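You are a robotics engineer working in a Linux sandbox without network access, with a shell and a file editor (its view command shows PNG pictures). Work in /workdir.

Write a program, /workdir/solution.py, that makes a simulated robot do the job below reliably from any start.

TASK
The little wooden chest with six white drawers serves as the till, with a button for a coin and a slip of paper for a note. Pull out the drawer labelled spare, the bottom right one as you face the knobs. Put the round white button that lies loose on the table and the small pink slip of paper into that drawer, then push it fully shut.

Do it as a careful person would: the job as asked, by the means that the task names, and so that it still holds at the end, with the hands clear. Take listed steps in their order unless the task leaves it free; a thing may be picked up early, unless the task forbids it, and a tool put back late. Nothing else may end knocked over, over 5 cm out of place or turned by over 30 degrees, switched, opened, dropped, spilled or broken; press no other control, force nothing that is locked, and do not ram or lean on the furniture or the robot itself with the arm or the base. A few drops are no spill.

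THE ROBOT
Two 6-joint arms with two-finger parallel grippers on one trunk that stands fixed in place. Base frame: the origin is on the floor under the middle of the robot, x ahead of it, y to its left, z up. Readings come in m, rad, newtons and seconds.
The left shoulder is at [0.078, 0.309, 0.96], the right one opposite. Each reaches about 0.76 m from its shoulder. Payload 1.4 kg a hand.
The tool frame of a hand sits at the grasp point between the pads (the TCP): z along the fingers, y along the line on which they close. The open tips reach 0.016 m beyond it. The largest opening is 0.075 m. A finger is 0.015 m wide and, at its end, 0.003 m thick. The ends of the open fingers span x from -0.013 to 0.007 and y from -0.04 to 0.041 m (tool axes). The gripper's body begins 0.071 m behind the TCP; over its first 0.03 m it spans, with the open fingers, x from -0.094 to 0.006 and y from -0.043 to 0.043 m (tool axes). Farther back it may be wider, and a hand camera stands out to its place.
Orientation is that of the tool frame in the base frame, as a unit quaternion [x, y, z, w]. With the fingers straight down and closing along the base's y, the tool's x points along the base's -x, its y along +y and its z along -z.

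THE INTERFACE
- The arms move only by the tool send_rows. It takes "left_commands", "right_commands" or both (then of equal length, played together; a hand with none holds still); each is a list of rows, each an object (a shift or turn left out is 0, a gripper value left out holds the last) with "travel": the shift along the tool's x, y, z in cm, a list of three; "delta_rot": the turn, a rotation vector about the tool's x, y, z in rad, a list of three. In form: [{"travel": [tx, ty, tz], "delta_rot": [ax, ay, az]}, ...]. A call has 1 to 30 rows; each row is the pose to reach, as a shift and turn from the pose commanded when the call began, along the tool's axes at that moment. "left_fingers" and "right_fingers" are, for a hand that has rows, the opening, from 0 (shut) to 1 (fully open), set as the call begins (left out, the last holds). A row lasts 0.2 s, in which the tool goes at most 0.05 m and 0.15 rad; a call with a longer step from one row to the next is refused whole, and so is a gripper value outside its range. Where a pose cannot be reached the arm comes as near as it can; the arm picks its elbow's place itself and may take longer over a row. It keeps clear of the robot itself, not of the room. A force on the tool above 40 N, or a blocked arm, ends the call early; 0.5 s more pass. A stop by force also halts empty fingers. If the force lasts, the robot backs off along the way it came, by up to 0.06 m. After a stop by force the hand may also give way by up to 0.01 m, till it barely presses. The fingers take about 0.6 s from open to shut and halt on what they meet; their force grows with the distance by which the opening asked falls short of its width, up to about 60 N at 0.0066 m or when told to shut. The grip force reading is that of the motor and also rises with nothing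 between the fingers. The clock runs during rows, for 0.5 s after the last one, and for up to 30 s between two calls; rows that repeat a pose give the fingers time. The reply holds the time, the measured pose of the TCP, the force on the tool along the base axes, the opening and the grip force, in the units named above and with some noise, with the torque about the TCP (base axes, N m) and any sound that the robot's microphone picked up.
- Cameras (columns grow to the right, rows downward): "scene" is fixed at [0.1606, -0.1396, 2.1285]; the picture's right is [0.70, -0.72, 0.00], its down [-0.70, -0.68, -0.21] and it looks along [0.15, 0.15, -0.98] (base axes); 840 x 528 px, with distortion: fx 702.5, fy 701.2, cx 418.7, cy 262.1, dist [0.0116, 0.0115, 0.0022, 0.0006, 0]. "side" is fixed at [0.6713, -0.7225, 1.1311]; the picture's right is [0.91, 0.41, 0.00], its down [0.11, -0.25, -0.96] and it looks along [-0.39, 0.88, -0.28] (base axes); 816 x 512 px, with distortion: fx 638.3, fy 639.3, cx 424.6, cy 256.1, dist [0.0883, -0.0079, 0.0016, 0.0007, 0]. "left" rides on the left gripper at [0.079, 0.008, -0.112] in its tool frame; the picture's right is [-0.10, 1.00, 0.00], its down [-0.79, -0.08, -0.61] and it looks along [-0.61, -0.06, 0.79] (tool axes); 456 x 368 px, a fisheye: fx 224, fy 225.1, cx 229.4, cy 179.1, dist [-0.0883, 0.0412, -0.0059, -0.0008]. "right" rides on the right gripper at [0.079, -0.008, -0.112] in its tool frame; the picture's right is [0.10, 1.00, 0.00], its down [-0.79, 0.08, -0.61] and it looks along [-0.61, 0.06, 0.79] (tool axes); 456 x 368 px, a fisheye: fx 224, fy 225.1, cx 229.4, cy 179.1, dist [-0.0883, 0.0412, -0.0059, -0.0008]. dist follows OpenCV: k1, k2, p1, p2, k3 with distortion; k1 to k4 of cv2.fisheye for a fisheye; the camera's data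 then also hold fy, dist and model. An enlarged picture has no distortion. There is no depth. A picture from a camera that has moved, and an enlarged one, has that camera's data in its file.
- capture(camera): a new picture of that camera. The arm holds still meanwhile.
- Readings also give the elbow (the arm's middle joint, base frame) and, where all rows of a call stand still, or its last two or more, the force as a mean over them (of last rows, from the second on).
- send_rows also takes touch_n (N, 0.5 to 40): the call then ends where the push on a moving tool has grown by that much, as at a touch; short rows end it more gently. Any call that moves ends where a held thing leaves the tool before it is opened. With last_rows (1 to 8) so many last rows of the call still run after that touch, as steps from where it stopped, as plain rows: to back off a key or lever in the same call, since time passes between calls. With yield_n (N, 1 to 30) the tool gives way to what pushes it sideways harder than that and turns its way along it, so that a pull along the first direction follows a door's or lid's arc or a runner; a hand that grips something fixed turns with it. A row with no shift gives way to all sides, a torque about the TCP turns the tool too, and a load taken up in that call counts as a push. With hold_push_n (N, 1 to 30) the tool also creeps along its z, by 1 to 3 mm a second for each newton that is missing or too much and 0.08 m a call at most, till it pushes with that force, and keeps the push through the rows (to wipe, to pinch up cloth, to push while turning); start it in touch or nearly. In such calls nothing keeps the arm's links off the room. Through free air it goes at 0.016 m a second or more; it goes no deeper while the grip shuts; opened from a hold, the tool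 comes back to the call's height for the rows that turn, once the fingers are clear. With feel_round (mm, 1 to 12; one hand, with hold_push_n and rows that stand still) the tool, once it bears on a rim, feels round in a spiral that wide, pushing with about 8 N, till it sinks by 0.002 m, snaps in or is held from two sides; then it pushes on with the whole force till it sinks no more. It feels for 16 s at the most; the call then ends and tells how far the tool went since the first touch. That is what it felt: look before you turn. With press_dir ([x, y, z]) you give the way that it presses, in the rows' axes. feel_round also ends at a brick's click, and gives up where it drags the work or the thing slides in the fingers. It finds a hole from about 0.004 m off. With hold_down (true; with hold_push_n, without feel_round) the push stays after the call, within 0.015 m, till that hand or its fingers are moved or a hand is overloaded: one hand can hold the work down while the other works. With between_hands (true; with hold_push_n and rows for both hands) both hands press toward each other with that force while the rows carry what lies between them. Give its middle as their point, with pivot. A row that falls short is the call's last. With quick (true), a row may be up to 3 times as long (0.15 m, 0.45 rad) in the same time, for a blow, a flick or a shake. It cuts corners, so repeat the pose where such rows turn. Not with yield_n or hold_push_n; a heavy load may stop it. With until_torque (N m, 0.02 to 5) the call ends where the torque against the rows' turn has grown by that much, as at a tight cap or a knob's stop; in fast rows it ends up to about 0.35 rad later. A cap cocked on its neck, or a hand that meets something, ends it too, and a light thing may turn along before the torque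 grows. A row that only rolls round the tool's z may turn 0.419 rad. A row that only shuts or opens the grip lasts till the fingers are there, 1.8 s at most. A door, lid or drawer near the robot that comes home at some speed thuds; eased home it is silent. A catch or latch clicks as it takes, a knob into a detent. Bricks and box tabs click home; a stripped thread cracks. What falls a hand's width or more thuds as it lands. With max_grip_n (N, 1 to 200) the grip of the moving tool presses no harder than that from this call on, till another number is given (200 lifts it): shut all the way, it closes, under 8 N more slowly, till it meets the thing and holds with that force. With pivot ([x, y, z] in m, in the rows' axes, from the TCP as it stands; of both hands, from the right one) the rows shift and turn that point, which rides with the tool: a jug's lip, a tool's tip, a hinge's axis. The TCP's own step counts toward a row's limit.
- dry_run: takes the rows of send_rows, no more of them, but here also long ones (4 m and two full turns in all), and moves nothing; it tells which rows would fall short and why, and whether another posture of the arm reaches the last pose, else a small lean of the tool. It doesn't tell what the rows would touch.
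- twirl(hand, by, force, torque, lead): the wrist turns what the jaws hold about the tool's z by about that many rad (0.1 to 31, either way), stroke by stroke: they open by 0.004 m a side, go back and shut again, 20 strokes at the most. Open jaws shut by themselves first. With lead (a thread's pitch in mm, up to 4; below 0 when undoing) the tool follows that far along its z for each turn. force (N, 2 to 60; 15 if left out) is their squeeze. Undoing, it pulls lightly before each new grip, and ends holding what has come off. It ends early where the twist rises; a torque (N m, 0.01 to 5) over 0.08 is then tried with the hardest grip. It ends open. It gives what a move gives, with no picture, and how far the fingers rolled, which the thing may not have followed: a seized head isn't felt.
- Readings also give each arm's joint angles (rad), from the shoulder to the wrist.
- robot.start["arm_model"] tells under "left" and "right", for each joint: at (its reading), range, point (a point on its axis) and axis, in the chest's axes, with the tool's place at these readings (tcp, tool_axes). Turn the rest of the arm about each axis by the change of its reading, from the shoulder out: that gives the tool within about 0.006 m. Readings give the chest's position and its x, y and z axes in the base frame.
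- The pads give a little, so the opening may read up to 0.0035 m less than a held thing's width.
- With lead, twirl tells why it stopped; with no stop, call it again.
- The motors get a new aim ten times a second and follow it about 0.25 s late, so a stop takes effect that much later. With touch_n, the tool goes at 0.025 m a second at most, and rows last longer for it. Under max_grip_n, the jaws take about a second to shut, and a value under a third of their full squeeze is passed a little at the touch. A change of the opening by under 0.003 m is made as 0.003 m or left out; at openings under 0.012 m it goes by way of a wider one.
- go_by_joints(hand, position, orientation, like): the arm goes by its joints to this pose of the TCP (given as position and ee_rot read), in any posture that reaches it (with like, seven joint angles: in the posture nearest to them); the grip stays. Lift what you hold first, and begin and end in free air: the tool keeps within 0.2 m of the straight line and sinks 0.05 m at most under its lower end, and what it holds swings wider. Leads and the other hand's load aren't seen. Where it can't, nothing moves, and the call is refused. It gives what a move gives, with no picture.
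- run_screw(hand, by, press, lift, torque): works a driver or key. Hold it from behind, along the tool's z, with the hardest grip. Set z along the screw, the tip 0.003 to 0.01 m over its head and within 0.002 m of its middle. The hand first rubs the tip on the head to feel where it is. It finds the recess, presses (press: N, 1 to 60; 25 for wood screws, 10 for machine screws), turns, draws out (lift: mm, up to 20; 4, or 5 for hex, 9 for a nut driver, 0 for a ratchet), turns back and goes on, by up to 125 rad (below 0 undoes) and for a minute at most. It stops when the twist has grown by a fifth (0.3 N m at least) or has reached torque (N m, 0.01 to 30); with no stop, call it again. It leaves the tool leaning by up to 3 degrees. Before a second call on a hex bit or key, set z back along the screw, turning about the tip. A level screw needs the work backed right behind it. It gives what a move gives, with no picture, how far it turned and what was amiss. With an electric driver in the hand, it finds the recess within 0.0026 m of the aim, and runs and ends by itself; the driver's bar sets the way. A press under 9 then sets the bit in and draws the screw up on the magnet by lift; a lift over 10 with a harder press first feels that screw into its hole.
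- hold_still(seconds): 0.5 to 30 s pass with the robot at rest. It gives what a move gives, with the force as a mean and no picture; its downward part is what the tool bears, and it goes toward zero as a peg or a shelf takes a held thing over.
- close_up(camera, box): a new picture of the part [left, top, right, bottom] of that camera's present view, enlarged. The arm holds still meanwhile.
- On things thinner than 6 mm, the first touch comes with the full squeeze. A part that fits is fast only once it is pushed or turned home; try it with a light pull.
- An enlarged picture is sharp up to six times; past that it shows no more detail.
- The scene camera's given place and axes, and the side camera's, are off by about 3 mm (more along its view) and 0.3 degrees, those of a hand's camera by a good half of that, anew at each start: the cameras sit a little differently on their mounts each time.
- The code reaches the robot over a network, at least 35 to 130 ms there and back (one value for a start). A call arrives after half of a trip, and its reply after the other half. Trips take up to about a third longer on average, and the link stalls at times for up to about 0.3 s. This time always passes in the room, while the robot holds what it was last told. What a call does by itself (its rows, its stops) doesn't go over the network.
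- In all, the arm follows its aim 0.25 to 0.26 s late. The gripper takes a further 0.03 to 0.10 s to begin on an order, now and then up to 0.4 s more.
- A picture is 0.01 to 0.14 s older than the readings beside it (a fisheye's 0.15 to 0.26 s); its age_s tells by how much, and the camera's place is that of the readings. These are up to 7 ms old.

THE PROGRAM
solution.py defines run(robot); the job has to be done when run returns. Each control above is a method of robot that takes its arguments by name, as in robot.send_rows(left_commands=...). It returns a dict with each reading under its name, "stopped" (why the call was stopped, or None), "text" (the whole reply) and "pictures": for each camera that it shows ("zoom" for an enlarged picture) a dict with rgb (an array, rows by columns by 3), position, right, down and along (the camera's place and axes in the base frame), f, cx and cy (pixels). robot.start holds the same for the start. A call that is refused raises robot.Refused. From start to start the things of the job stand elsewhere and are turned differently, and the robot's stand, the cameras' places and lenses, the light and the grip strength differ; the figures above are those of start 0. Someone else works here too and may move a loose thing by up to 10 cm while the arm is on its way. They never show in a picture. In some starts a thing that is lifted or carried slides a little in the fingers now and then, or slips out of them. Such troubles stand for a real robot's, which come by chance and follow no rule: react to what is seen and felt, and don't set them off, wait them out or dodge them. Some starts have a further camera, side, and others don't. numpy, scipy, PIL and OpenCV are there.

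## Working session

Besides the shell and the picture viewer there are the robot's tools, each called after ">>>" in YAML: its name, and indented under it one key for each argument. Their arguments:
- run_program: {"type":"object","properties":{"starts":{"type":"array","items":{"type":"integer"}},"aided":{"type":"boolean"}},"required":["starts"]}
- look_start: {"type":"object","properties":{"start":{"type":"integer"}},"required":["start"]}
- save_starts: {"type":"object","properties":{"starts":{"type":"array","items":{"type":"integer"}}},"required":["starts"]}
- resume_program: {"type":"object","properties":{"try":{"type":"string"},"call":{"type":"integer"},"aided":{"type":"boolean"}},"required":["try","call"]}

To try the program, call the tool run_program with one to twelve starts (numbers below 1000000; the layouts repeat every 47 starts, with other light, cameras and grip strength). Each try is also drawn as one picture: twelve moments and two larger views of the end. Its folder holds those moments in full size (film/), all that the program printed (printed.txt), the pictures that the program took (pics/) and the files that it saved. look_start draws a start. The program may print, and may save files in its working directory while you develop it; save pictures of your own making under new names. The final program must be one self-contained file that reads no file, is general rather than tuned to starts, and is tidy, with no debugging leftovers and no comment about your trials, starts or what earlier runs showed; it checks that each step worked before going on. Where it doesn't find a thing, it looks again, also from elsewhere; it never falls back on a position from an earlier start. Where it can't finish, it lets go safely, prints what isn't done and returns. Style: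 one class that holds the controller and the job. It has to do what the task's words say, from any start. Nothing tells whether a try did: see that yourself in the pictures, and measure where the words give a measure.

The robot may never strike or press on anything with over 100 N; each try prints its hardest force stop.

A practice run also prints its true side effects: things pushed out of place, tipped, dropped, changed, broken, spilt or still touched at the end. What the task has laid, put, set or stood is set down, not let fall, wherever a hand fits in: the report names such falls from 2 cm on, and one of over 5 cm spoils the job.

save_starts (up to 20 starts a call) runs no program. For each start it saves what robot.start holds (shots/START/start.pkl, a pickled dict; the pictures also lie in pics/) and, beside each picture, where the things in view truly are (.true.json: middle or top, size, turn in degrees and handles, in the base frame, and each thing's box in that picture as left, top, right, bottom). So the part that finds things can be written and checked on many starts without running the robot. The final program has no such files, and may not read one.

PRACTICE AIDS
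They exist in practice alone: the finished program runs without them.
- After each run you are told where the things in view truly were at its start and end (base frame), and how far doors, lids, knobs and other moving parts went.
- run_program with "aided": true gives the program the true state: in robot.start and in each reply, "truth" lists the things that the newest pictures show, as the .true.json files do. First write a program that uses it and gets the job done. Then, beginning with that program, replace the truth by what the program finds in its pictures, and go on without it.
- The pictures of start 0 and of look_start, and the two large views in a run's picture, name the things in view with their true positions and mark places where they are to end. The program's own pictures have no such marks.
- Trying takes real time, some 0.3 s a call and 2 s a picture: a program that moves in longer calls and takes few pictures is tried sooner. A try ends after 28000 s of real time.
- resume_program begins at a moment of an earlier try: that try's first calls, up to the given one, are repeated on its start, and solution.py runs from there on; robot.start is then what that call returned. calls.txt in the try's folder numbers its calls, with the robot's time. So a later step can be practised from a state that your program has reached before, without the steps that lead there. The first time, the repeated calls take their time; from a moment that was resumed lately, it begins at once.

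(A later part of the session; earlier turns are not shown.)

```bash
cd /workdir; wc -l dev/till.py; sed -n 1,330p dev/till.py
```

```text
1191 dev/till.py
"""Put the loose white button and the pink slip into the chest's spare drawer, and push it shut.

The right hand does the work. Poses are kept in the chest's frame: its origin is on the table under
the middle of the spare drawer's front, x to the right, y into the chest, z up. The arm's readings
are corrected by matching the chest's outlines in the pictures of the hand's camera.
"""
import functools
import itertools

import cv2
import numpy as np
from scipy.spatial.transform import Rotation

X, Y, Z = np.eye(3)

# The things of the job (m).
TABLE_Z = 0.76
CASE_LO, CASE_HI = np.array([-0.263, 0.0, 0.0]), np.array([0.055, 0.13, 0.118])
COLUMNS, ROWS = (0.0, -0.104, -0.208), (0.0, 0.056)
FACE_HALF, FACE_Y, FACE_LO, FACE_HI = 0.048, -0.0046, 0.0076, 0.0558
KNOB, KNOB_RADII = np.array([0.0, -0.0188, 0.0253]), np.array([0.0079, 0.0058, 0.0079])
INNER_HALF, WALL_TOP, FLOOR_Z, DRAWN_OUT = 0.043, 0.052, 0.010, 0.094
BUTTON, SLIP = "button", "slip"
BUTTON_RADIUS, SLIP_HALF = 0.011, np.array([0.025, 0.015])
THICKNESS = {BUTTON: 0.004, SLIP: 0.0005}
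LEAST_GRIP = {BUTTON: 0.016, SLIP: 0.0007}

# Where the work is done: the slip is taken where it juts over the table's edge, right of the chest.
STATION_X, OVERHANG = 0.2, 0.015
SLIP_RESTS = [(x, y) for y in (-0.115, -0.08, -0.04) for x in (0.19, 0.15)]
BUTTON_RESTS = [(0.16, -0.02), (0.22, -0.02), (0.15, -0.11), (0.23, -0.11)]
APART = 0.052

# Places to look from: the fingertips, their heading and their pitch.
CHEST_VIEWS = [((0.0, -0.10, 0.19), 90, 20), ((0.12, -0.09, 0.17), 125, 25)]
EDGE_VIEWS = [((0.12, -0.085, 0.11), 140, 12), ((0.06, -0.085, 0.14), 130, 15)]
TABLE_VIEWS = [((0.08, -0.085, 0.15), 100, 15), ((0.18, 0.03, 0.14), 100, 40), ((-0.07, -0.06, 0.15), 130, 15),
               ((0.22, -0.1, 0.13), 80, 20), ((0.0, -0.07, 0.15), 90, 30)]
FRONT_VIEWS = [((0.08, -0.09, 0.09), 125, 30), ((0.1, -0.06, 0.12), 135, 25)]
INSIDE_VIEWS = [((0.0, -0.01, 0.15), 90, 20), ((0.02, -0.03, 0.15), 120, 20)]

# Ways to hold the hand over the table, the preferred ones first: heading and pitch for taking the button;
# pitch and lean for sliding things, which the fingertips grip only while they stand fairly upright.
HEADINGS = sorted(range(-20, 181, 10), key=lambda heading: abs(heading - 108))
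GRASPS = sorted(itertools.product(HEADINGS, (5, 15, 25, 35, 45)),
                key=lambda grasp: abs(grasp[0] - 108) + 2.5 * abs(grasp[1] - 18))
UPRIGHT, SLANTED = [(12, 0), (22, 0), (32, 0)], [(42, 0), (42, 10)]
LEANING = [(pitch, side * lean) for pitch, lean in ((33, 10), (20, 18), (10, 27), (3, 31), (24, 24)) for side in (-1, 1)]

# Points on the way round the chest.
DETOURS = [(0.13, -0.07), (0.06, -0.13), (0.17, -0.12)]

# The robot.
BEAM_LO, BEAM_HI = np.array([-0.08, -0.435, 0.795]), np.array([0.167, 0.435, 0.87])
JOINTS = [0, 1, 3, 4, 5, 6]
STRETCHED = np.radians(30)
MAX_OPENING = 0.075
EASE = 0.0007
FIELD = np.radians(60)
TIP = np.array([0.0, 0.0, 0.016])
FINGER_PROFILE = np.array([(-0.0334, 0.0, -0.0223), (-0.0075, 0.0, 0.0156), (0.006, 0.0, 0.0156),
                           (0.006, 0.0026, 0.0156), (0.006, 0.0073, -0.011), (0.006, 0.0194, -0.04)])

# Expected errors: of the camera's mount; of the six joints and the chest's place; the joints' play.
MOUNT_SD = np.array([0.003, 0.003, 0.003, 0.0017, 0.0017, 0.0035])
OFFSET_SD = np.r_[np.radians([1.0, 1.3, 1.6, 3.0, 2.5, 3.5]), 0.012, 0.012, 0.007, np.radians(2.0)]
PLAY_SD = np.radians([0.25, 0.25, 0.3, 0.5, 0.5, 0.6])


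# ---------------------------------------------------------------- geometry

def turn(vector):
    return Rotation.from_rotvec(vector).as_matrix()


def turn_of(matrix):
    return Rotation.from_matrix(matrix).as_rotvec()


def frame(rotation=np.eye(3), origin=(0.0, 0.0, 0.0)):
    pose = np.eye(4)
    pose[:3, :3], pose[:3, 3] = rotation, origin
    return pose


def inverse(pose):
    return frame(pose[:3, :3].T, -pose[:3, :3].T @ pose[:3, 3])


def carry(pose, points):
    return np.asarray(points) @ pose[:3, :3].T + pose[:3, 3]


def shifted(pose, by):
    return frame(pose[:3, :3], pose[:3, 3] + by)


def nudged(pose, change):
    """The pose after a turn and a shift (six numbers) in its own axes."""
    return pose @ frame(turn(change[:3]), change[3:])


def unit(vectors):
    return vectors / (np.linalg.norm(vectors, axis=-1, keepdims=True) + 1e-12)


def between(first, last, step, angle=0.11):
    """Poses on the straight way from first (left out) to last, at most step and angle apart."""
    shift, spin = last[:3, 3] - first[:3, 3], turn_of(last[:3, :3] @ first[:3, :3].T)
    count = int(max(1, np.ceil(np.linalg.norm(shift) / step), np.ceil(np.linalg.norm(spin) / angle)))
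    return [frame(turn(spin * k / count) @ first[:3, :3], first[:3, 3] + shift * k / count)
            for k in range(1, count + 1)]


def through(poses, step, angle=0.11):
    """Poses along the straight legs that join these, the first one left out."""
    return [pose for first, last in zip(poses, poses[1:]) for pose in between(first, last, step, angle)]


def hand_pose(tips, heading, pitch, roll=0.0, lean=0.0):
    """The pose with the fingertips at tips. In degrees: the fingers swing from straight down by
    pitch toward heading (90 is toward the chest), lean to its left, and roll about their length."""
    heading, pitch, roll, lean = np.radians([heading, pitch, roll, lean])
    rotation = turn(Z * heading) @ turn(X * lean) @ turn(-Y * pitch) @ np.diag([-1.0, 1.0, -1.0]) @ turn(Z * roll)
    return frame(rotation, np.asarray(tips, float) - rotation @ TIP)


def touch_pose(point, heading, pitch, lean=0.0):
    """As hand_pose, with the lowest edge of the fingertips at the point."""
    pose = hand_pose(point, heading, pitch, 0.0, lean)
    return shifted(pose, pose[:3, :2] @ ((0.006, 0.003) * np.sign(pose[2, :2].round(3))))


def release_pose(thing, place, pitch):
    """The pose in which the held thing touches down near this place."""
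    height, roll = (0.007, 0) if thing == BUTTON else (0.024, 90)
    return hand_pose(place + Z * height, 90, pitch, roll)


def approach(pose, distance=0.04):
    """The poses by which the hand comes to this one along its fingers."""
    return [shifted(pose, -pose[:3, 2] * back) for back in (distance, distance / 2, 0.0)]


def spaced(corners, step):
    """Points along a path with these corners, at most step apart."""
    return np.array([corners[0]] + [pose[:2, 3] for pose in through([frame(origin=(*c, 0.0)) for c in corners], step)])


@functools.lru_cache
def hand_points(opening):
    """Points on the right hand's surface, in tool axes."""
    points = []
    depths = (0.016, 0.008, 0.0, -0.01, -0.02, -0.03, -0.04, -0.05, -0.06)
    backs = (-0.006, -0.014, -0.02, -0.028, -0.037, -0.046, -0.058, -0.088, -0.097)
    for z, back in zip(depths, backs):
        outer = opening / 2 + np.interp(-z, (-0.016, 0.01, 0.053), (0.003, 0.0085, 0.026))
        points += [(x, y, z) for x in np.linspace(back, 0.006, 3 + int(-back / 0.012)) for y in (-outer, outer)]
        points += [(x, y * opening, z) for x in (back, 0.006) for y in ((-0.5, 0.5) if z >= 0 else (-0.5, 0.0, 0.5))]
    for z, half in ((-0.06, opening / 2 + 0.027), (-0.073, max(0.043, opening / 2 + 0.027)), (-0.092, 0.043)):
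        points += [(x, y, z) for x in np.linspace(-0.097, 0.006, 7) for y in np.linspace(-half, half, 6)]
    points += [(-0.044 + 0.03 * np.cos(a), 0.03 * np.sin(a), z)
               for a in np.arange(8) * np.pi / 4 for z in (-0.12, -0.15, -0.18)]
    points += [(x, -0.008, -0.116) for x in (0.0, 0.02, 0.04, 0.06)]
    points += [(x, y, z) for x, z in ((0.071, -0.119), (0.09, -0.103), (0.103, -0.122), (0.085, -0.138))
               for y in (-0.021, 0.005)]
    return np.array(points)


@functools.lru_cache
def chest_boxes(drawn):
    """Low and high corners of boxes round the spare drawer's knob, the case, the other knobs and
    the spare drawer's walls."""
    boxes = []
    for x, z in itertools.product(COLUMNS, ROWS):
        centre = KNOB + (x, -drawn if x == z == 0 else 0.0, z)
        boxes.append((centre - KNOB_RADII, centre + (KNOB_RADII[0], FACE_Y - KNOB[1], KNOB_RADII[2])))
    boxes += [(CASE_LO + Y * FACE_Y, CASE_HI),
              ((-FACE_HALF, FACE_Y - drawn, 0.0), (FACE_HALF, 0.003 - drawn, FACE_HI)),
              ((-FACE_HALF, -drawn, 0.0), (-INNER_HALF, 0.01, WALL_TOP)),
              ((INNER_HALF, -drawn, 0.0), (FACE_HALF, 0.01, WALL_TOP))]
    return np.array(boxes)


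def box_distance(points, boxes):
    """The least distance of any point from any box; below zero inside one."""
    boxes = np.asarray(boxes)
    outside = np.maximum(boxes[:, None, 0] - points, points - boxes[:, None, 1])
    return (np.linalg.norm(np.maximum(outside, 0), axis=-1) + np.minimum(outside.max(-1), 0)).min()


def behind_box(points, eye, low, high):
    """Which points lie in the box or behind it, seen from eye."""
    rays = points - eye
    rays = np.where(np.abs(rays) < 1e-9, 1e-9, rays)
    first, second = (low - eye) / rays, (high - eye) / rays
    enter, leave = np.minimum(first, second).max(-1), np.maximum(first, second).min(-1)
    return (enter < leave) & (enter < 1) & (leave > 0)


def behind_hand(points, eye, opening):
    """Which points the fingers or the gripper's body hide from the hand's camera (all in tool axes)."""
    hidden = np.zeros(points.shape[:-1], bool)
    reach = np.linalg.norm(points - eye, axis=-1)
    rays = unit(points - eye)
    for distance in np.arange(0.07, 0.16, 0.005):
        x, y, z = np.moveaxis(eye + rays * distance, -1, 0)
        out = np.abs(y) - opening / 2
        finger = ((z < 0.019) & (z > -0.06) & (x < 0.009 + np.clip(-0.3 * z, 0, 0.01)) & (x > np.minimum(z, 0) - 0.018)
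                  & (out > -0.0025) & (out < 0.005 + 0.3 * (0.016 - z)))
        hidden |= (finger | (z < -0.053) & (x < 0.02) & (np.abs(y) < 0.065)) & (distance < reach)
    return hidden


# ---------------------------------------------------------------- outlines
# An outline is an array with a row for each point: its place, the edge's direction there, and the
# direction toward the edge's lighter side (zero where that depends on the light).

def straight_edge(first, last, lighter, step=0.006):
    first, last = np.array(first, float), np.array(last, float)
    count = max(2, int(np.linalg.norm(last - first) / step))
    return [(first + (last - first) * (k + 0.5) / count, unit(last - first), lighter) for k in range(count)]


def finger_outline(opening):
    edges = []
    for side in (-1, 1):
        corners = (FINGER_PROFILE + Y * opening / 2) * (1, side, 1)
        for first, last, lighter in zip(corners, corners[1:], (-side * Y, -side * Y, Z, side * Y, side * Y)):
            edges += straight_edge(first, last, lighter, 0.0025)
    return np.array(edges)


def drawer_outline(eye, place):
    """The face and the knob of the drawer that is shifted by place from the shut spare one."""
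    eye, near = eye - place, FACE_HALF - 0.003
    edges = straight_edge((-near, FACE_Y, FACE_LO), (near, FACE_Y, FACE_LO), Z)
    if place[2] == 0 or eye[2] < FACE_HI + 0.03:
        edges += straight_edge((-near, FACE_Y, FACE_HI), (near, FACE_Y, FACE_HI), -Z)
    for side in (-1, 1):
        x = side * FACE_HALF
        y = FACE_Y if (eye[0] - x) * side < 0 else 0.0
        edges += straight_edge((x, y, FACE_LO + 0.002), (x, y, FACE_HI - 0.002), -side * X, 0.004)
    view = unit((eye - KNOB) / KNOB_RADII)
    across = unit(np.cross(view, Z))
    upward = np.cross(view, across)
    for angle in np.arange(12) * np.pi / 6:
        radius = (across * np.cos(angle) + upward * np.sin(angle)) * KNOB_RADII
        point = KNOB + radius
        x, _, z = point + (point - eye) * (FACE_Y - point[1]) / (point[1] - eye[1])
        if FACE_LO + 0.002 < z < FACE_HI - 0.003 and abs(x) < near and np.hypot(x, z - KNOB[2]) > 0.005:
            edges.append((point, unit((upward * np.cos(angle) - across * np.sin(angle)) * KNOB_RADII), unit(radius)))
    return [(point + place, along, lighter) for point, along, lighter in edges]


def chest_outline(eye, drawn):
    """The edges of the chest that show from eye, apart from those of the spare drawer."""
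    edges = []
    for x, z in list(itertools.product(COLUMNS, ROWS))[1:]:
        edges += drawer_outline(eye, np.array([x, 0.0, z]))
    (left, _, _), (right, back, top) = CASE_LO, CASE_HI
    if eye[2] > top + 0.015:
        edges += straight_edge((left, 0, top), (right, 0, top), Y)
    if eye[2] > top + 0.04:
        edges += straight_edge((left, back, top), (right, back, top), 0 * Y, 0.01)
        if eye[0] < right - 0.01:
            edges += straight_edge((right, 0, top), (right, back, top), 0 * X)
    if eye[0] > right + 0.025:
        edges += straight_edge((right, 0, 0), (right, back, 0), Z, 0.004)
        edges += straight_edge((right, back, 0), (right, back, top), 0 * Y)
    edges = np.array(edges)
    if drawn == 0:
        return np.concatenate([edges, drawer_outline(eye, np.zeros(3))])
    return edges[~behind_box(edges[:, 0], eye, (-0.052, -drawn - 0.026, 0.004), (0.052, -0.003, 0.057))]


def flat_outline(thing, angle):
    """Points on the rim of the button or the slip as it lies, and the outward directions there."""
    if thing == BUTTON:
        angles = np.arange(24) * np.pi / 12
        outward = np.c_[np.cos(angles), np.sin(angles)]
        return outward * BUTTON_RADIUS, outward
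    rim = [((side, along), (side, 0)) for side in (-1, 1) for along in np.linspace(-0.7, 0.7, 5)]
    rim += [((along, side), (0, side)) for side in (-1, 1) for along in np.linspace(-0.82, 0.82, 7)]
    rim, spin = np.array(rim), turn(Z * angle)[:2, :2]
    return (rim[:, 0] * SLIP_HALF) @ spin.T, rim[:, 1] @ spin.T


# ---------------------------------------------------------------- pictures

def camera_pose(picture):
    axes = np.array([picture["right"], picture["down"], picture["along"]]).T
    return frame(Rotation.from_matrix(axes).as_matrix(), picture["position"])


def project(picture, local):
    """Pixels of points that are given in the camera's axes."""
    x, y, z = np.moveaxis(local, -1, 0)
    d = picture.get("dist")
    if picture.get("model") == "fisheye":
        r = np.hypot(x, y) + 1e-9
        t = np.minimum(np.arctan2(r, z), 1.5)
        k = t * (1 + d[0] * t**2 + d[1] * t**4 + d[2] * t**6 + d[3] * t**8) / r
        x, y = x * k, y * k
    else:
        x, y = x / np.maximum(z, 1e-3), y / np.maximum(z, 1e-3)
        if d is not None:
            r2 = np.minimum(x * x + y * y, 1.5)
            k = 1 + d[0] * r2 + d[1] * r2**2 + d[4] * r2**3
            x, y = (x * k + 2 * d[2] * x * y + d[3] * (r2 + 2 * x * x),
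                    y * k + 2 * d[3] * x * y + d[2] * (r2 + 2 * y * y))
    return np.stack([picture["cx"] + picture["f"] * x, picture["cy"] + picture.get("fy", picture["f"]) * y], -1)


def sample(image, pixels):
    """Values of a float image at these pixels; NaN outside it."""
    pixels = np.clip(pixels, -9, 9999).astype(np.float32)
    return cv2.remap(image, pixels[..., 0], pixels[..., 1], cv2.INTER_LINEAR,
                     borderMode=cv2.BORDER_CONSTANT, borderValue=(np.nan,) * 3)


def lightness(picture, weights, blur):
    return cv2.GaussianBlur(picture["rgb"].astype(np.float32) @ np.float32(weights) + 10, (0, 0), blur)


def log_colours(picture, blur):
    return np.log(cv2.GaussianBlur(picture["rgb"].astype(np.float32), (0, 0), blur) + 12)


def colours_at(picture, camera, points, blur=0.6):
```

```bash
cd /workdir; sed -n 330,760p dev/till.py
```

```text
def colours_at(picture, camera, points, blur=0.6):
    """Logarithms of red, green and blue at these points."""
    return sample(log_colours(picture, blur), project(picture, carry(inverse(camera), points)))


def level_grid(low, high, z, cell):
    x, y = np.meshgrid(np.arange(low[0], high[0], cell), np.arange(low[1], high[1], cell))
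    return np.stack([x, y, np.full_like(x, z)], -1)


def outline_in_picture(picture, camera, outline):
    """An outline's pixels, its normals toward the lighter side, and where that side is known."""
    points, along, lighter = outline.transpose(1, 0, 2)
    view = inverse(camera)
    pixels = project(picture, carry(view, points))
    along = unit(project(picture, carry(view, points + 1e-3 * along)) - pixels)
    normals = np.c_[-along[:, 1], along[:, 0]]
    side = ((project(picture, carry(view, points + 1e-3 * lighter)) - pixels) * normals).sum(1)
    return pixels, normals * np.where(side < 0, -1, 1)[:, None], lighter.any(1)


def edge_strength(image, pixels, reach, signed):
    """How well the image rises from pixels - reach to pixels + reach, at most 1."""
    high, low = sample(image, pixels + reach), sample(image, pixels - reach)
    rise = np.nan_to_num(10 * (high - low) / (high + low))
    return np.clip(np.where(signed, rise, 0.5 * np.abs(rise)), -1, 1)


def nearest_edges(image, pixels, normals, signed, reach):
    """For each pixel, how far along its normal the best step in the image lies, and whether there is one."""
    steps = np.arange(-reach, reach + 0.01, 0.25)
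    track = pixels[:, None] + steps[None, :, None] * normals[:, None]
    rise = np.nan_to_num(sample(image, track + 0.8 * normals[:, None]) - sample(image, track - 0.8 * normals[:, None]))
    level = np.nan_to_num(sample(image, track), nan=1e3).mean(1, keepdims=True)
    rise = np.where(signed[:, None], rise, np.abs(rise)) / level
    peak = np.zeros_like(rise)
    peak[:, 1:-1] = rise[:, 1:-1] * ((rise[:, 1:-1] >= rise[:, :-2]) & (rise[:, 1:-1] >= rise[:, 2:]))
    best = (np.sqrt(np.maximum(peak, 0)) * np.exp(-0.5 * (steps / reach) ** 2)).argmax(1)
    return steps[best], peak[np.arange(len(best)), best] > 0.03


def fit_outline(picture, weights, outline, camera, prior, change):
    """Refine a guess at the camera's error, so that the outline falls on the picture's edges.
    Returns the share of the outline that does, the error and its spread."""
    stiffness, nudges = np.linalg.inv(prior), 1e-5 * np.eye(6)[:, None]
    per_mm = picture["f"] * 1e-3 / np.median(carry(inverse(camera), outline[:, 0])[:, 2])
    for reach in (5.0, 4.0, 3.0, 2.0, 1.5, 1.5):
        image, moved = lightness(picture, weights, max(0.8, 0.2 * reach * per_mm)), nudged(camera, change)
        pixels, normals, signed = outline_in_picture(picture, moved, outline)
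        misses, found = nearest_edges(image, pixels, normals, signed, reach * per_mm + 1)
        local = carry(inverse(moved), outline[:, 0])
        drift = project(picture, local - np.cross(nudges[..., :3], local) - nudges[..., 3:]) - pixels
        rates = (drift * normals).sum(-1).T / 1e-5
        noise, step = max(0.5, 0.25 * reach * per_mm), np.zeros(6)
        for _ in range(6):
            left = misses - rates @ step
            trust = found / (noise**2 + left**2) / 8
            normal = rates.T @ (rates * trust[:, None]) + stiffness
            step = np.linalg.solve(normal, rates.T @ (trust * misses) - stiffness @ change)
        change = change + step
    return (found & (np.abs(left) < max(1.0, 0.8 * per_mm))).mean(), change, np.linalg.inv(normal)


def rough_camera_errors(picture, outline, camera, prior):
    """A few good guesses at the camera's error, by a random search that narrows down."""
    local = carry(inverse(camera), outline[:, 0])
    per_mm = picture["f"] * 1e-3 / np.median(local[:, 2])
    _, normals, signed = outline_in_picture(picture, camera, outline)
    random = np.random.default_rng(0)
    guesses, spread = np.zeros((1, 6)), 1.5 * prior
    for width, best in ((4.0, 400), (3.0, 100), (2.0, 40), (1.5, 5)):
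        guesses = np.repeat(guesses, 4000 // len(guesses), 0) + random.multivariate_normal(np.zeros(6), spread, 4000)
        image = lightness(picture, (0, 0.25, 1), max(1.0, 0.6 * width * per_mm))
        pixels = project(picture, local - np.cross(guesses[:, None, :3], local) - guesses[:, None, 3:])
        scores = edge_strength(image, pixels, width * per_mm * normals, signed).mean(1)
        guesses, spread = guesses[np.argsort(-scores)[:best]], prior * (width / 14) ** 2
    return guesses


def chest_in_picture(picture):
    """Find the chest's top in a fixed camera's picture: a smooth oblong with an edge all round.
    Returns how well it fits, and x, y and yaw of the chest's frame, with the knobs toward the robot."""
    cell, half = 0.003, 0.6
    length, width = np.round((CASE_HI - CASE_LO)[:2] / cell).astype(int).tolist()
    grid = level_grid((-half, -half), (half, half), 0.0, cell)
    middle = np.array([0.42, 0.0, TABLE_Z + CASE_HI[2]])
    top, found = colours_at(picture, camera_pose(picture), grid + middle), []

    def edges(view, along, apart):
        step = np.nan_to_num(np.roll(view, -1, 0) - np.roll(view, 1, 0))
        strength = cv2.blur(np.minimum(5 * np.linalg.norm(cv2.blur(step, (9, 1)), axis=2), 1), (along - 8, 1))
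        return np.roll(strength, apart // 2, 0) + np.roll(strength, -(apart // 2), 0)

    for yaw in np.radians(np.arange(-179.0, 0.0, 2.0)):
        spin = cv2.getRotationMatrix2D((half / cell, half / cell), np.degrees(yaw), 1)
        view = cv2.warpAffine(top, spin, top.shape[1::-1], borderValue=(np.nan,) * 3)
        rough = sum(weight * np.linalg.norm(np.roll(view, 1, axis) - np.roll(view, -1, axis), axis=2)
                    for axis, weight in ((0, 1.7), (1, 3.3)))
        rough = cv2.blur(np.minimum(np.nan_to_num(rough, nan=1), 1), (length - 8, width - 8))
        score = 0.3 * edges(view, length, width) + 0.2 * edges(view.transpose(1, 0, 2), width, length).T - 0.7 * rough
        score = cv2.GaussianBlur(score, (0, 0), 0.6) * (np.linalg.norm(grid, axis=2) < 0.35)
        place = middle + turn(Z * yaw) @ (grid.reshape(-1, 3)[score.argmax()] - (CASE_LO + CASE_HI) / 2)
        found.append((score.max(), place[0], place[1], yaw))
    return max(found)


def match_flat(view, thing, angles, cell):
    """The best place of a thing that is lighter than its ground, in a plan view of log colours.
    Returns how much of its rim shows, its row and column, and its angle."""
    reach = cell + 0.0009
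    pad = int((np.linalg.norm(SLIP_HALF) + reach) / cell) + 1
    padded = np.pad(view, ((pad, pad), (pad, pad), (0, 0)), constant_values=np.nan).transpose(2, 0, 1).copy()
    height, width = view.shape[:2]

    def window(offset):
        column, row = pad + np.round(offset / cell).astype(int)
        return padded[:, row:row + height, column:column + width]

    found = []
    for angle in angles:
        points, outward = flat_outline(thing, angle)
        rises = np.array([(window(point - reach * normal) - window(point + reach * normal)).max(0)
                          for point, normal in zip(points, outward)])
        score = np.nansum(np.tanh(rises / 0.25), 0) / np.maximum(np.isfinite(rises).sum(0), 0.8 * len(points))
        score = cv2.GaussianBlur(score, (0, 0), 0.35 * reach / cell)
        found.append((score.max(), *np.unravel_index(score.argmax(), score.shape), angle))
    return max(found)


class Till:
    """The controller of the right arm, and the job."""

    def __init__(self, robot):
        self.robot, self.reading = robot, robot.start
        model = robot.start["arm_model"]["right"]
        trunk = frame(np.array(robot.start["chest axes"]).T, robot.start["chest position"])
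        self.home = np.array(model["at"])[JOINTS]
        self.limits = np.array(model["range"])[JOINTS]
        self.pivots = carry(trunk, np.array(model["point"])[JOINTS])
        self.axes = unit(np.array(model["axis"])[JOINTS] @ trunk[:3, :3].T)
        self.tool = trunk @ frame(Rotation.from_matrix(np.array(model["tool_axes"]).T).as_matrix(), model["tcp"])
        self.lens = robot.start["pictures"]["right"]
        self.mount = inverse(self.read_pose()) @ camera_pose(self.lens)
        self.aim = self.read_pose()
        self.state = self.spread = self.seen_at = None
        self.drawn, self.seen_shut = 0.0, False
        self.edge = -1.0
        self.held, self.load = None, np.zeros((0, 3))
        self.spots = {BUTTON: None, SLIP: None}
        self.stowed = set()

    # ------------------------------------------------------------ the arm's model

    def joints(self):
        return np.array(self.reading["right_joint angles"])[JOINTS]

    def opening(self):
        return self.reading["right_grip_width"]

    def read_pose(self, hand="right"):
        return frame(Rotation.from_quat(self.reading[hand + "_ee_rot"]).as_matrix(), self.reading[hand + "_position"])

    def forward(self, joints):
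        """The tool's pose, and the joints' pivots and axes, in the base frame."""
        pose, pivots, axes = np.eye(4), [], []
        for axis, pivot, rotation in zip(self.axes, self.pivots, turn(self.axes * (joints - self.home)[:, None])):
            pivots.append(pose[:3, :3] @ pivot + pose[:3, 3])
            axes.append(pose[:3, :3] @ axis)
            pose = pose @ frame(rotation, pivot - rotation @ pivot)
        return pose @ self.tool, np.array(pivots), np.array(axes)

    def reset_calibration(self, x, y, yaw):
        """The state holds six joint offsets, the chest's x, y, z and yaw, and the play of the six joints."""
        self.state = np.r_[np.zeros(6), x, y, TABLE_Z, yaw, np.zeros(6)]
        self.spread = np.diag(np.r_[OFFSET_SD, PLAY_SD] ** 2)
        self.seen_at = self.joints()

    def chest(self, state=None):
        state = self.state if state is None else state
        return frame(turn(Z * state[9]), state[6:9])

    def fading(self, joints):
        """What is left of the play that was last seen, once the arm has moved to these joints."""
        return np.exp(-np.linalg.norm(joints - self.seen_at) / 0.5)

    def true_joints(self, joints, state=None):
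        state = self.state if state is None else state
        return joints + state[:6] + state[10:] * self.fading(joints)

    def pose(self, state=None):
        """Where the right hand truly is."""
        joints = self.joints()
        error = self.forward(self.true_joints(joints, state))[0] @ inverse(self.forward(joints)[0])
        return inverse(self.chest(state)) @ error @ self.read_pose()

    def tips(self):
        return carry(self.pose(), TIP)

    def solve(self, goal, joints):
        """The joint readings near these that put the hand at goal, and how far they fall short."""
        goal = self.chest() @ goal
        for _ in range(30):
            pose, pivots, axes = self.forward(self.true_joints(joints))
            error = np.r_[goal[:3, 3] - pose[:3, 3], 0.2 * turn_of(goal[:3, :3] @ pose[:3, :3].T)]
            if np.linalg.norm(error) < 5e-5:
                break
            jacobian = np.vstack([np.cross(axes, pose[:3, 3] - pivots).T, 0.2 * axes.T])
            step = jacobian.T @ np.linalg.solve(jacobian @ jacobian.T + 1e-4 * np.eye(6), error)
            joints = np.clip(joints + step * min(1, 0.5 / np.abs(step).max()), *self.limits.T)
        return joints, np.linalg.norm(error)

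    def slack(self, poses, spare=0.07):
        """How much room the arm has in the worst of these poses before it is too stretched to move finely.
        Minus infinity unless it takes them all with some spare angle, and its wrist off the robot's beam."""
        joints, bend = self.home, np.pi
        for pose in poses:
            joints, short = self.solve(pose, joints)
            if short > 5e-4 or np.any(np.abs(self.limits - joints[:, None]) < spare) \
                    or box_distance(self.forward(joints)[1][3:], [(BEAM_LO, BEAM_HI)]) < 0.065:
                return -np.inf
            bend = min(bend, joints[2])
        return 0.035 * (bend - STRETCHED)

    def within_reach(self, poses, spare=0.07):
        return self.slack(poses, spare) > -np.inf

    def clearance(self, poses, opening, boxes=None):
        """How far the hand and its load stay from the chest, the table and the robot's beam."""
        hand = hand_points(round(opening, 3))
        boxes = chest_boxes(self.drawn) if boxes is None else boxes
        points = np.array([carry(pose, np.r_[hand, self.load]) for pose in poses])
        body = points[:, :len(hand)][:, hand[:, 2] < -0.025].reshape(-1, 3)
        points = points.reshape(-1, 3)
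        return min(box_distance(points, boxes), box_distance(body, [((-1, self.edge, -0.04), (1, 1, 0))]) - 0.008,
                   box_distance(carry(self.chest(), points), [(BEAM_LO, BEAM_HI)]) - 0.008)

    def roomiest(self, ways, opening, enough, least, boxes=None):
        """Of these lists of poses, the first with enough room for the hand and the arm, or else the one
        with the most. None where even that is under least."""
        tight = []
        for way in ways:
            room = self.clearance(way, opening, boxes)
            if room >= enough and self.slack(way) >= enough:
                return way
            tight.append((room, way))
        best = None
        for room, way in sorted(tight, key=lambda entry: -entry[0]):
            if room > least and (room := min(room, self.slack(way))) > least:
                best, least = way, room
        return best

    # ------------------------------------------------------------ moving

    def play(self, hand, steps, **options):
        rows = [{"travel": (100 * step[:3, 3]).tolist(), "delta_rot": turn_of(step[:3, :3]).tolist()} for step in steps]
        self.reading = self.robot.send_rows(**{hand + "_commands": rows}, **options)
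        return self.reading["stopped"]

    def send(self, poses, opening=None, **options):
        """Play a row for each pose, as steps from where the hand is. Returns why it stopped, if it did."""
        joints = self.solve(self.pose(), self.joints())[0]
        origin, steps = inverse(self.forward(joints)[0]), []
        for pose in poses:
            joints = self.solve(pose, joints)[0]
            steps.append(origin @ self.forward(joints)[0])
        if opening is not None:
            options = {"right_fingers": opening / MAX_OPENING, "max_grip_n": 200, **options}
        stopped = self.play("right", steps, **options)
        self.aim = self.read_pose() if stopped else self.aim @ steps[-1]
        return stopped

    def glide(self, goal, step=0.025, **options):
        poses = between(self.pose(), goal, step)
        while len(poses) > 30:
            stopped = self.send(poses[:30], **options)
            if stopped:
                return stopped
            poses = between(self.pose(), goal, step)
        return self.send(poses, **options)

    def settle(self, goal, within=0.001):
        """In free air, correct for the joints' sag and friction till the hand is at the goal."""
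        for _ in range(4):
            miss = inverse(self.pose()) @ goal
            if np.linalg.norm(miss[:3, 3]) < within and np.linalg.norm(turn_of(miss[:3, :3])) < 15 * within:
                break
            self.glide(goal)
        self.aim = self.read_pose()

    def touch_down(self, goal, press):
        """Come along the fingers to the goal, and sink till the hand is held up by about press. The hand
        keeps going one way, since the joints stick for a stretch wherever they turn round."""
        for back in (0.018, 0.008):
            self.glide(shifted(goal, -back * unit(goal[:3, 2] - Z)), 0.005)
        self.aim = self.read_pose()
        for _ in range(3):
            lower = shifted(goal, Z * (min(0.0, self.pose()[2, 3] - goal[2, 3]) - press))
            if self.glide(lower, 0.003) or self.pose()[2, 3] - lower[2, 3] > press / 2:
                break

    def strain(self):
        """Since the hand was last free: the pose that it would spring to if nothing held it back."""
        return self.pose() @ inverse(self.read_pose()) @ self.aim

    def relax(self, by):
        """Move off a contact by this much, and let go of the strain in the soft joints first."""
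        here = self.pose()
        eased = here @ inverse(self.strain()) @ here
        self.send(between(here, eased, 0.008) + between(eased, shifted(eased, by), 0.008))

    def grip(self, opening, **options):
        return self.send([self.pose()] * 3, opening, **options)

    def route(self, goal, width):
        """The corners of the lowest way to the goal that keeps clear of the chest, or else of the roomiest."""
        start = self.pose()
        ends = [(carry(pose, TIP), self.clearance([pose], width) - 0.002) for pose in (start, goal)]
        joints = (self.joints() + self.solve(goal, self.home)[0]) / 2
        halfway = (inverse(self.chest()) @ self.forward(self.true_joints(joints))[0])[:3, :3]
        middle = tuple((ends[0][0] + ends[1][0])[:2] / 2)
        routes = []
        for height, detour in itertools.product((0.0, 0.05, 0.08, 0.11, 0.14), (None, middle, *DETOURS)):
            corners = [shifted(pose, Z * max(0.0, height - tips[2])) for pose, (tips, _) in zip((start, goal), ends)]
            if detour:
                level = max(carry(pose, TIP)[2] for pose in corners)
                corners.insert(1, frame(halfway, (*detour, level) - halfway @ TIP))
            poses = through([start, *corners, goal], 0.012)
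            rooms = np.array([self.clearance([pose], width) for pose in poses])
            wanted = [min(0.018, *(room + 0.25 * np.linalg.norm(carry(pose, TIP) - tips) for tips, room in ends))
                      for pose in poses]
            if np.all(rooms > np.minimum(wanted, 0.004) - 0.002) and self.within_reach(poses[2::3], 0.0):
                routes.append((np.min(rooms - wanted), [*corners, goal]))
                if routes[-1][0] >= 0:
                    break
        if not routes:
            raise RuntimeError("the hand has no free way")
        return max(routes, key=lambda route: route[0])[1]

    def travel(self, goal, opening=None):
        """Go to a pose in free air. Where an opening is given, the fingers are at their narrower one on the way."""
        on_way = None if opening is None or opening > self.opening() else opening
        last = self.pose()
        for pose in self.route(goal, self.opening() if on_way is None else on_way):
            if not np.allclose(pose, last, atol=1e-3):
                stopped = self.glide(pose, opening=on_way)
                if stopped:
                    return stopped
            last = pose
        if opening is not None and abs(self.opening() - opening) > 0.0008:
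            if abs(self.opening() - opening) < 0.004:
                self.grip(min(opening + 0.008, MAX_OPENING))
            self.grip(opening)
        return None

    def swing_aside(self, hand, place):
        """Move a hand at its height, without any calibration, to a place (x, y) in the base frame."""
        here = self.read_pose(hand)
        goal = frame(here[:3, :3], (*place, here[2, 3]))
        self.play(hand, [inverse(here) @ pose for pose in between(here, goal, 0.03)])

    # ------------------------------------------------------------ seeing

    def camera(self, state=None):
        return self.pose(state) @ self.mount

    def zoom(self, points, margin):
        """An enlarged picture of the hand's camera round these points."""
        pixels = project(self.lens, carry(inverse(self.camera()), points))
        height, width = self.lens["rgb"].shape[:2]
        low = np.clip(pixels.min(0) - margin, (30, 5), (width - 90, height - 65))
        high = np.clip(pixels.max(0) + margin, low + 60, (width - 30, height - 5))
        return self.robot.close_up(camera="right", box=[int(v) for v in (*low, *high)])["pictures"]["zoom"]

    def fit_fingers(self, picture):
        """Correct the camera's place on the hand by where the fingers show in its picture."""
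        outline, prior = finger_outline(self.opening()), np.diag(MOUNT_SD**2)
        share, change, _ = max((fit_outline(picture, (1, 0, 0), outline, self.mount, prior, np.r_[0, 0, 0, x, y, 0])
                                for x in (-0.002, 0.002) for y in (-0.002, 0.002)), key=lambda fit: fit[0])
        if share > 0.6:
            self.mount = nudged(self.mount, change)
        return share > 0.6

    def in_sight(self, picture, camera, outline):
        """The part of an outline that lies in the picture and is not behind the hand."""
        local = carry(inverse(camera), outline[:, 0])
        pixels = project(picture, local)
        return outline[~behind_hand(carry(self.mount, local), self.mount[:3, 3], self.opening()) & (local[:, 2] > 0.03)
                       & (pixels > 4).all(1) & (pixels < np.array(picture["rgb"].shape[1::-1]) - 5).all(1)]

    def take_bearings(self):
        """Match the chest's outlines in the hand's camera, and update the calibration (a Kalman filter)."""
        self.reading = self.robot.hold_still(seconds=0.5)
        keep = np.r_[np.ones(10), np.full(6, self.fading(self.joints()))]
        self.state, self.seen_at = self.state * keep, self.joints()
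        self.spread = self.spread * np.outer(keep, keep) + np.diag((1 - keep**2) * np.r_[OFFSET_SD, PLAY_SD] ** 2)
        camera = self.camera()
        changes = [inverse(camera) @ self.camera(self.state + step) for step in 1e-5 * np.eye(16)]
        slopes = np.array([np.r_[turn_of(change[:3, :3]), change[:3, 3]] for change in changes]).T / 1e-5
        prior = slopes @ self.spread @ slopes.T
        corners = list(itertools.product((CASE_LO[0], CASE_HI[0]), (-0.02, 0.05), (0.0, CASE_HI[2])))
        picture = self.zoom(corners, 8 + 2 * self.lens["f"] * np.sqrt(prior[0, 0] + prior[1, 1]))
        share, change, spread = self.match_chest(picture, camera, prior)
        if share < 0.55:
            return False
        gain, goal = self.spread @ slopes.T @ np.linalg.inv(prior), nudged(camera, change)
        for _ in range(3):
            miss = inverse(self.camera()) @ goal
            self.state = self.state + gain @ np.r_[turn_of(miss[:3, :3]), miss[:3, 3]]
        self.spread = self.spread - gain @ (prior - spread) @ gain.T
        return True

    def face_chest(self):
        """Take bearings where the hand must not go on without them."""
        if not self.take_bearings():
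            self.chest_may_have_moved()
            if not self.take_bearings():
                raise RuntimeError("the chest is not where it was")

    def match_chest(self, picture, camera, prior):
        """The best fit of the chest's outline: the share of it found, the camera's error and its spread."""
        def outline_for(change):
            moved = nudged(camera, change)
            return self.in_sight(picture, moved, chest_outline(moved[:3, 3], self.drawn))

        best = (0.0, np.zeros(6), prior)
        outline = outline_for(best[1])
        if len(outline) >= 60:
            for guess in rough_camera_errors(picture, outline, camera, prior):
                outline = outline_for(guess)
                if len(outline) >= 60:
                    fit = fit_outline(picture, (0, 0.25, 1), outline, camera, prior, guess)
```

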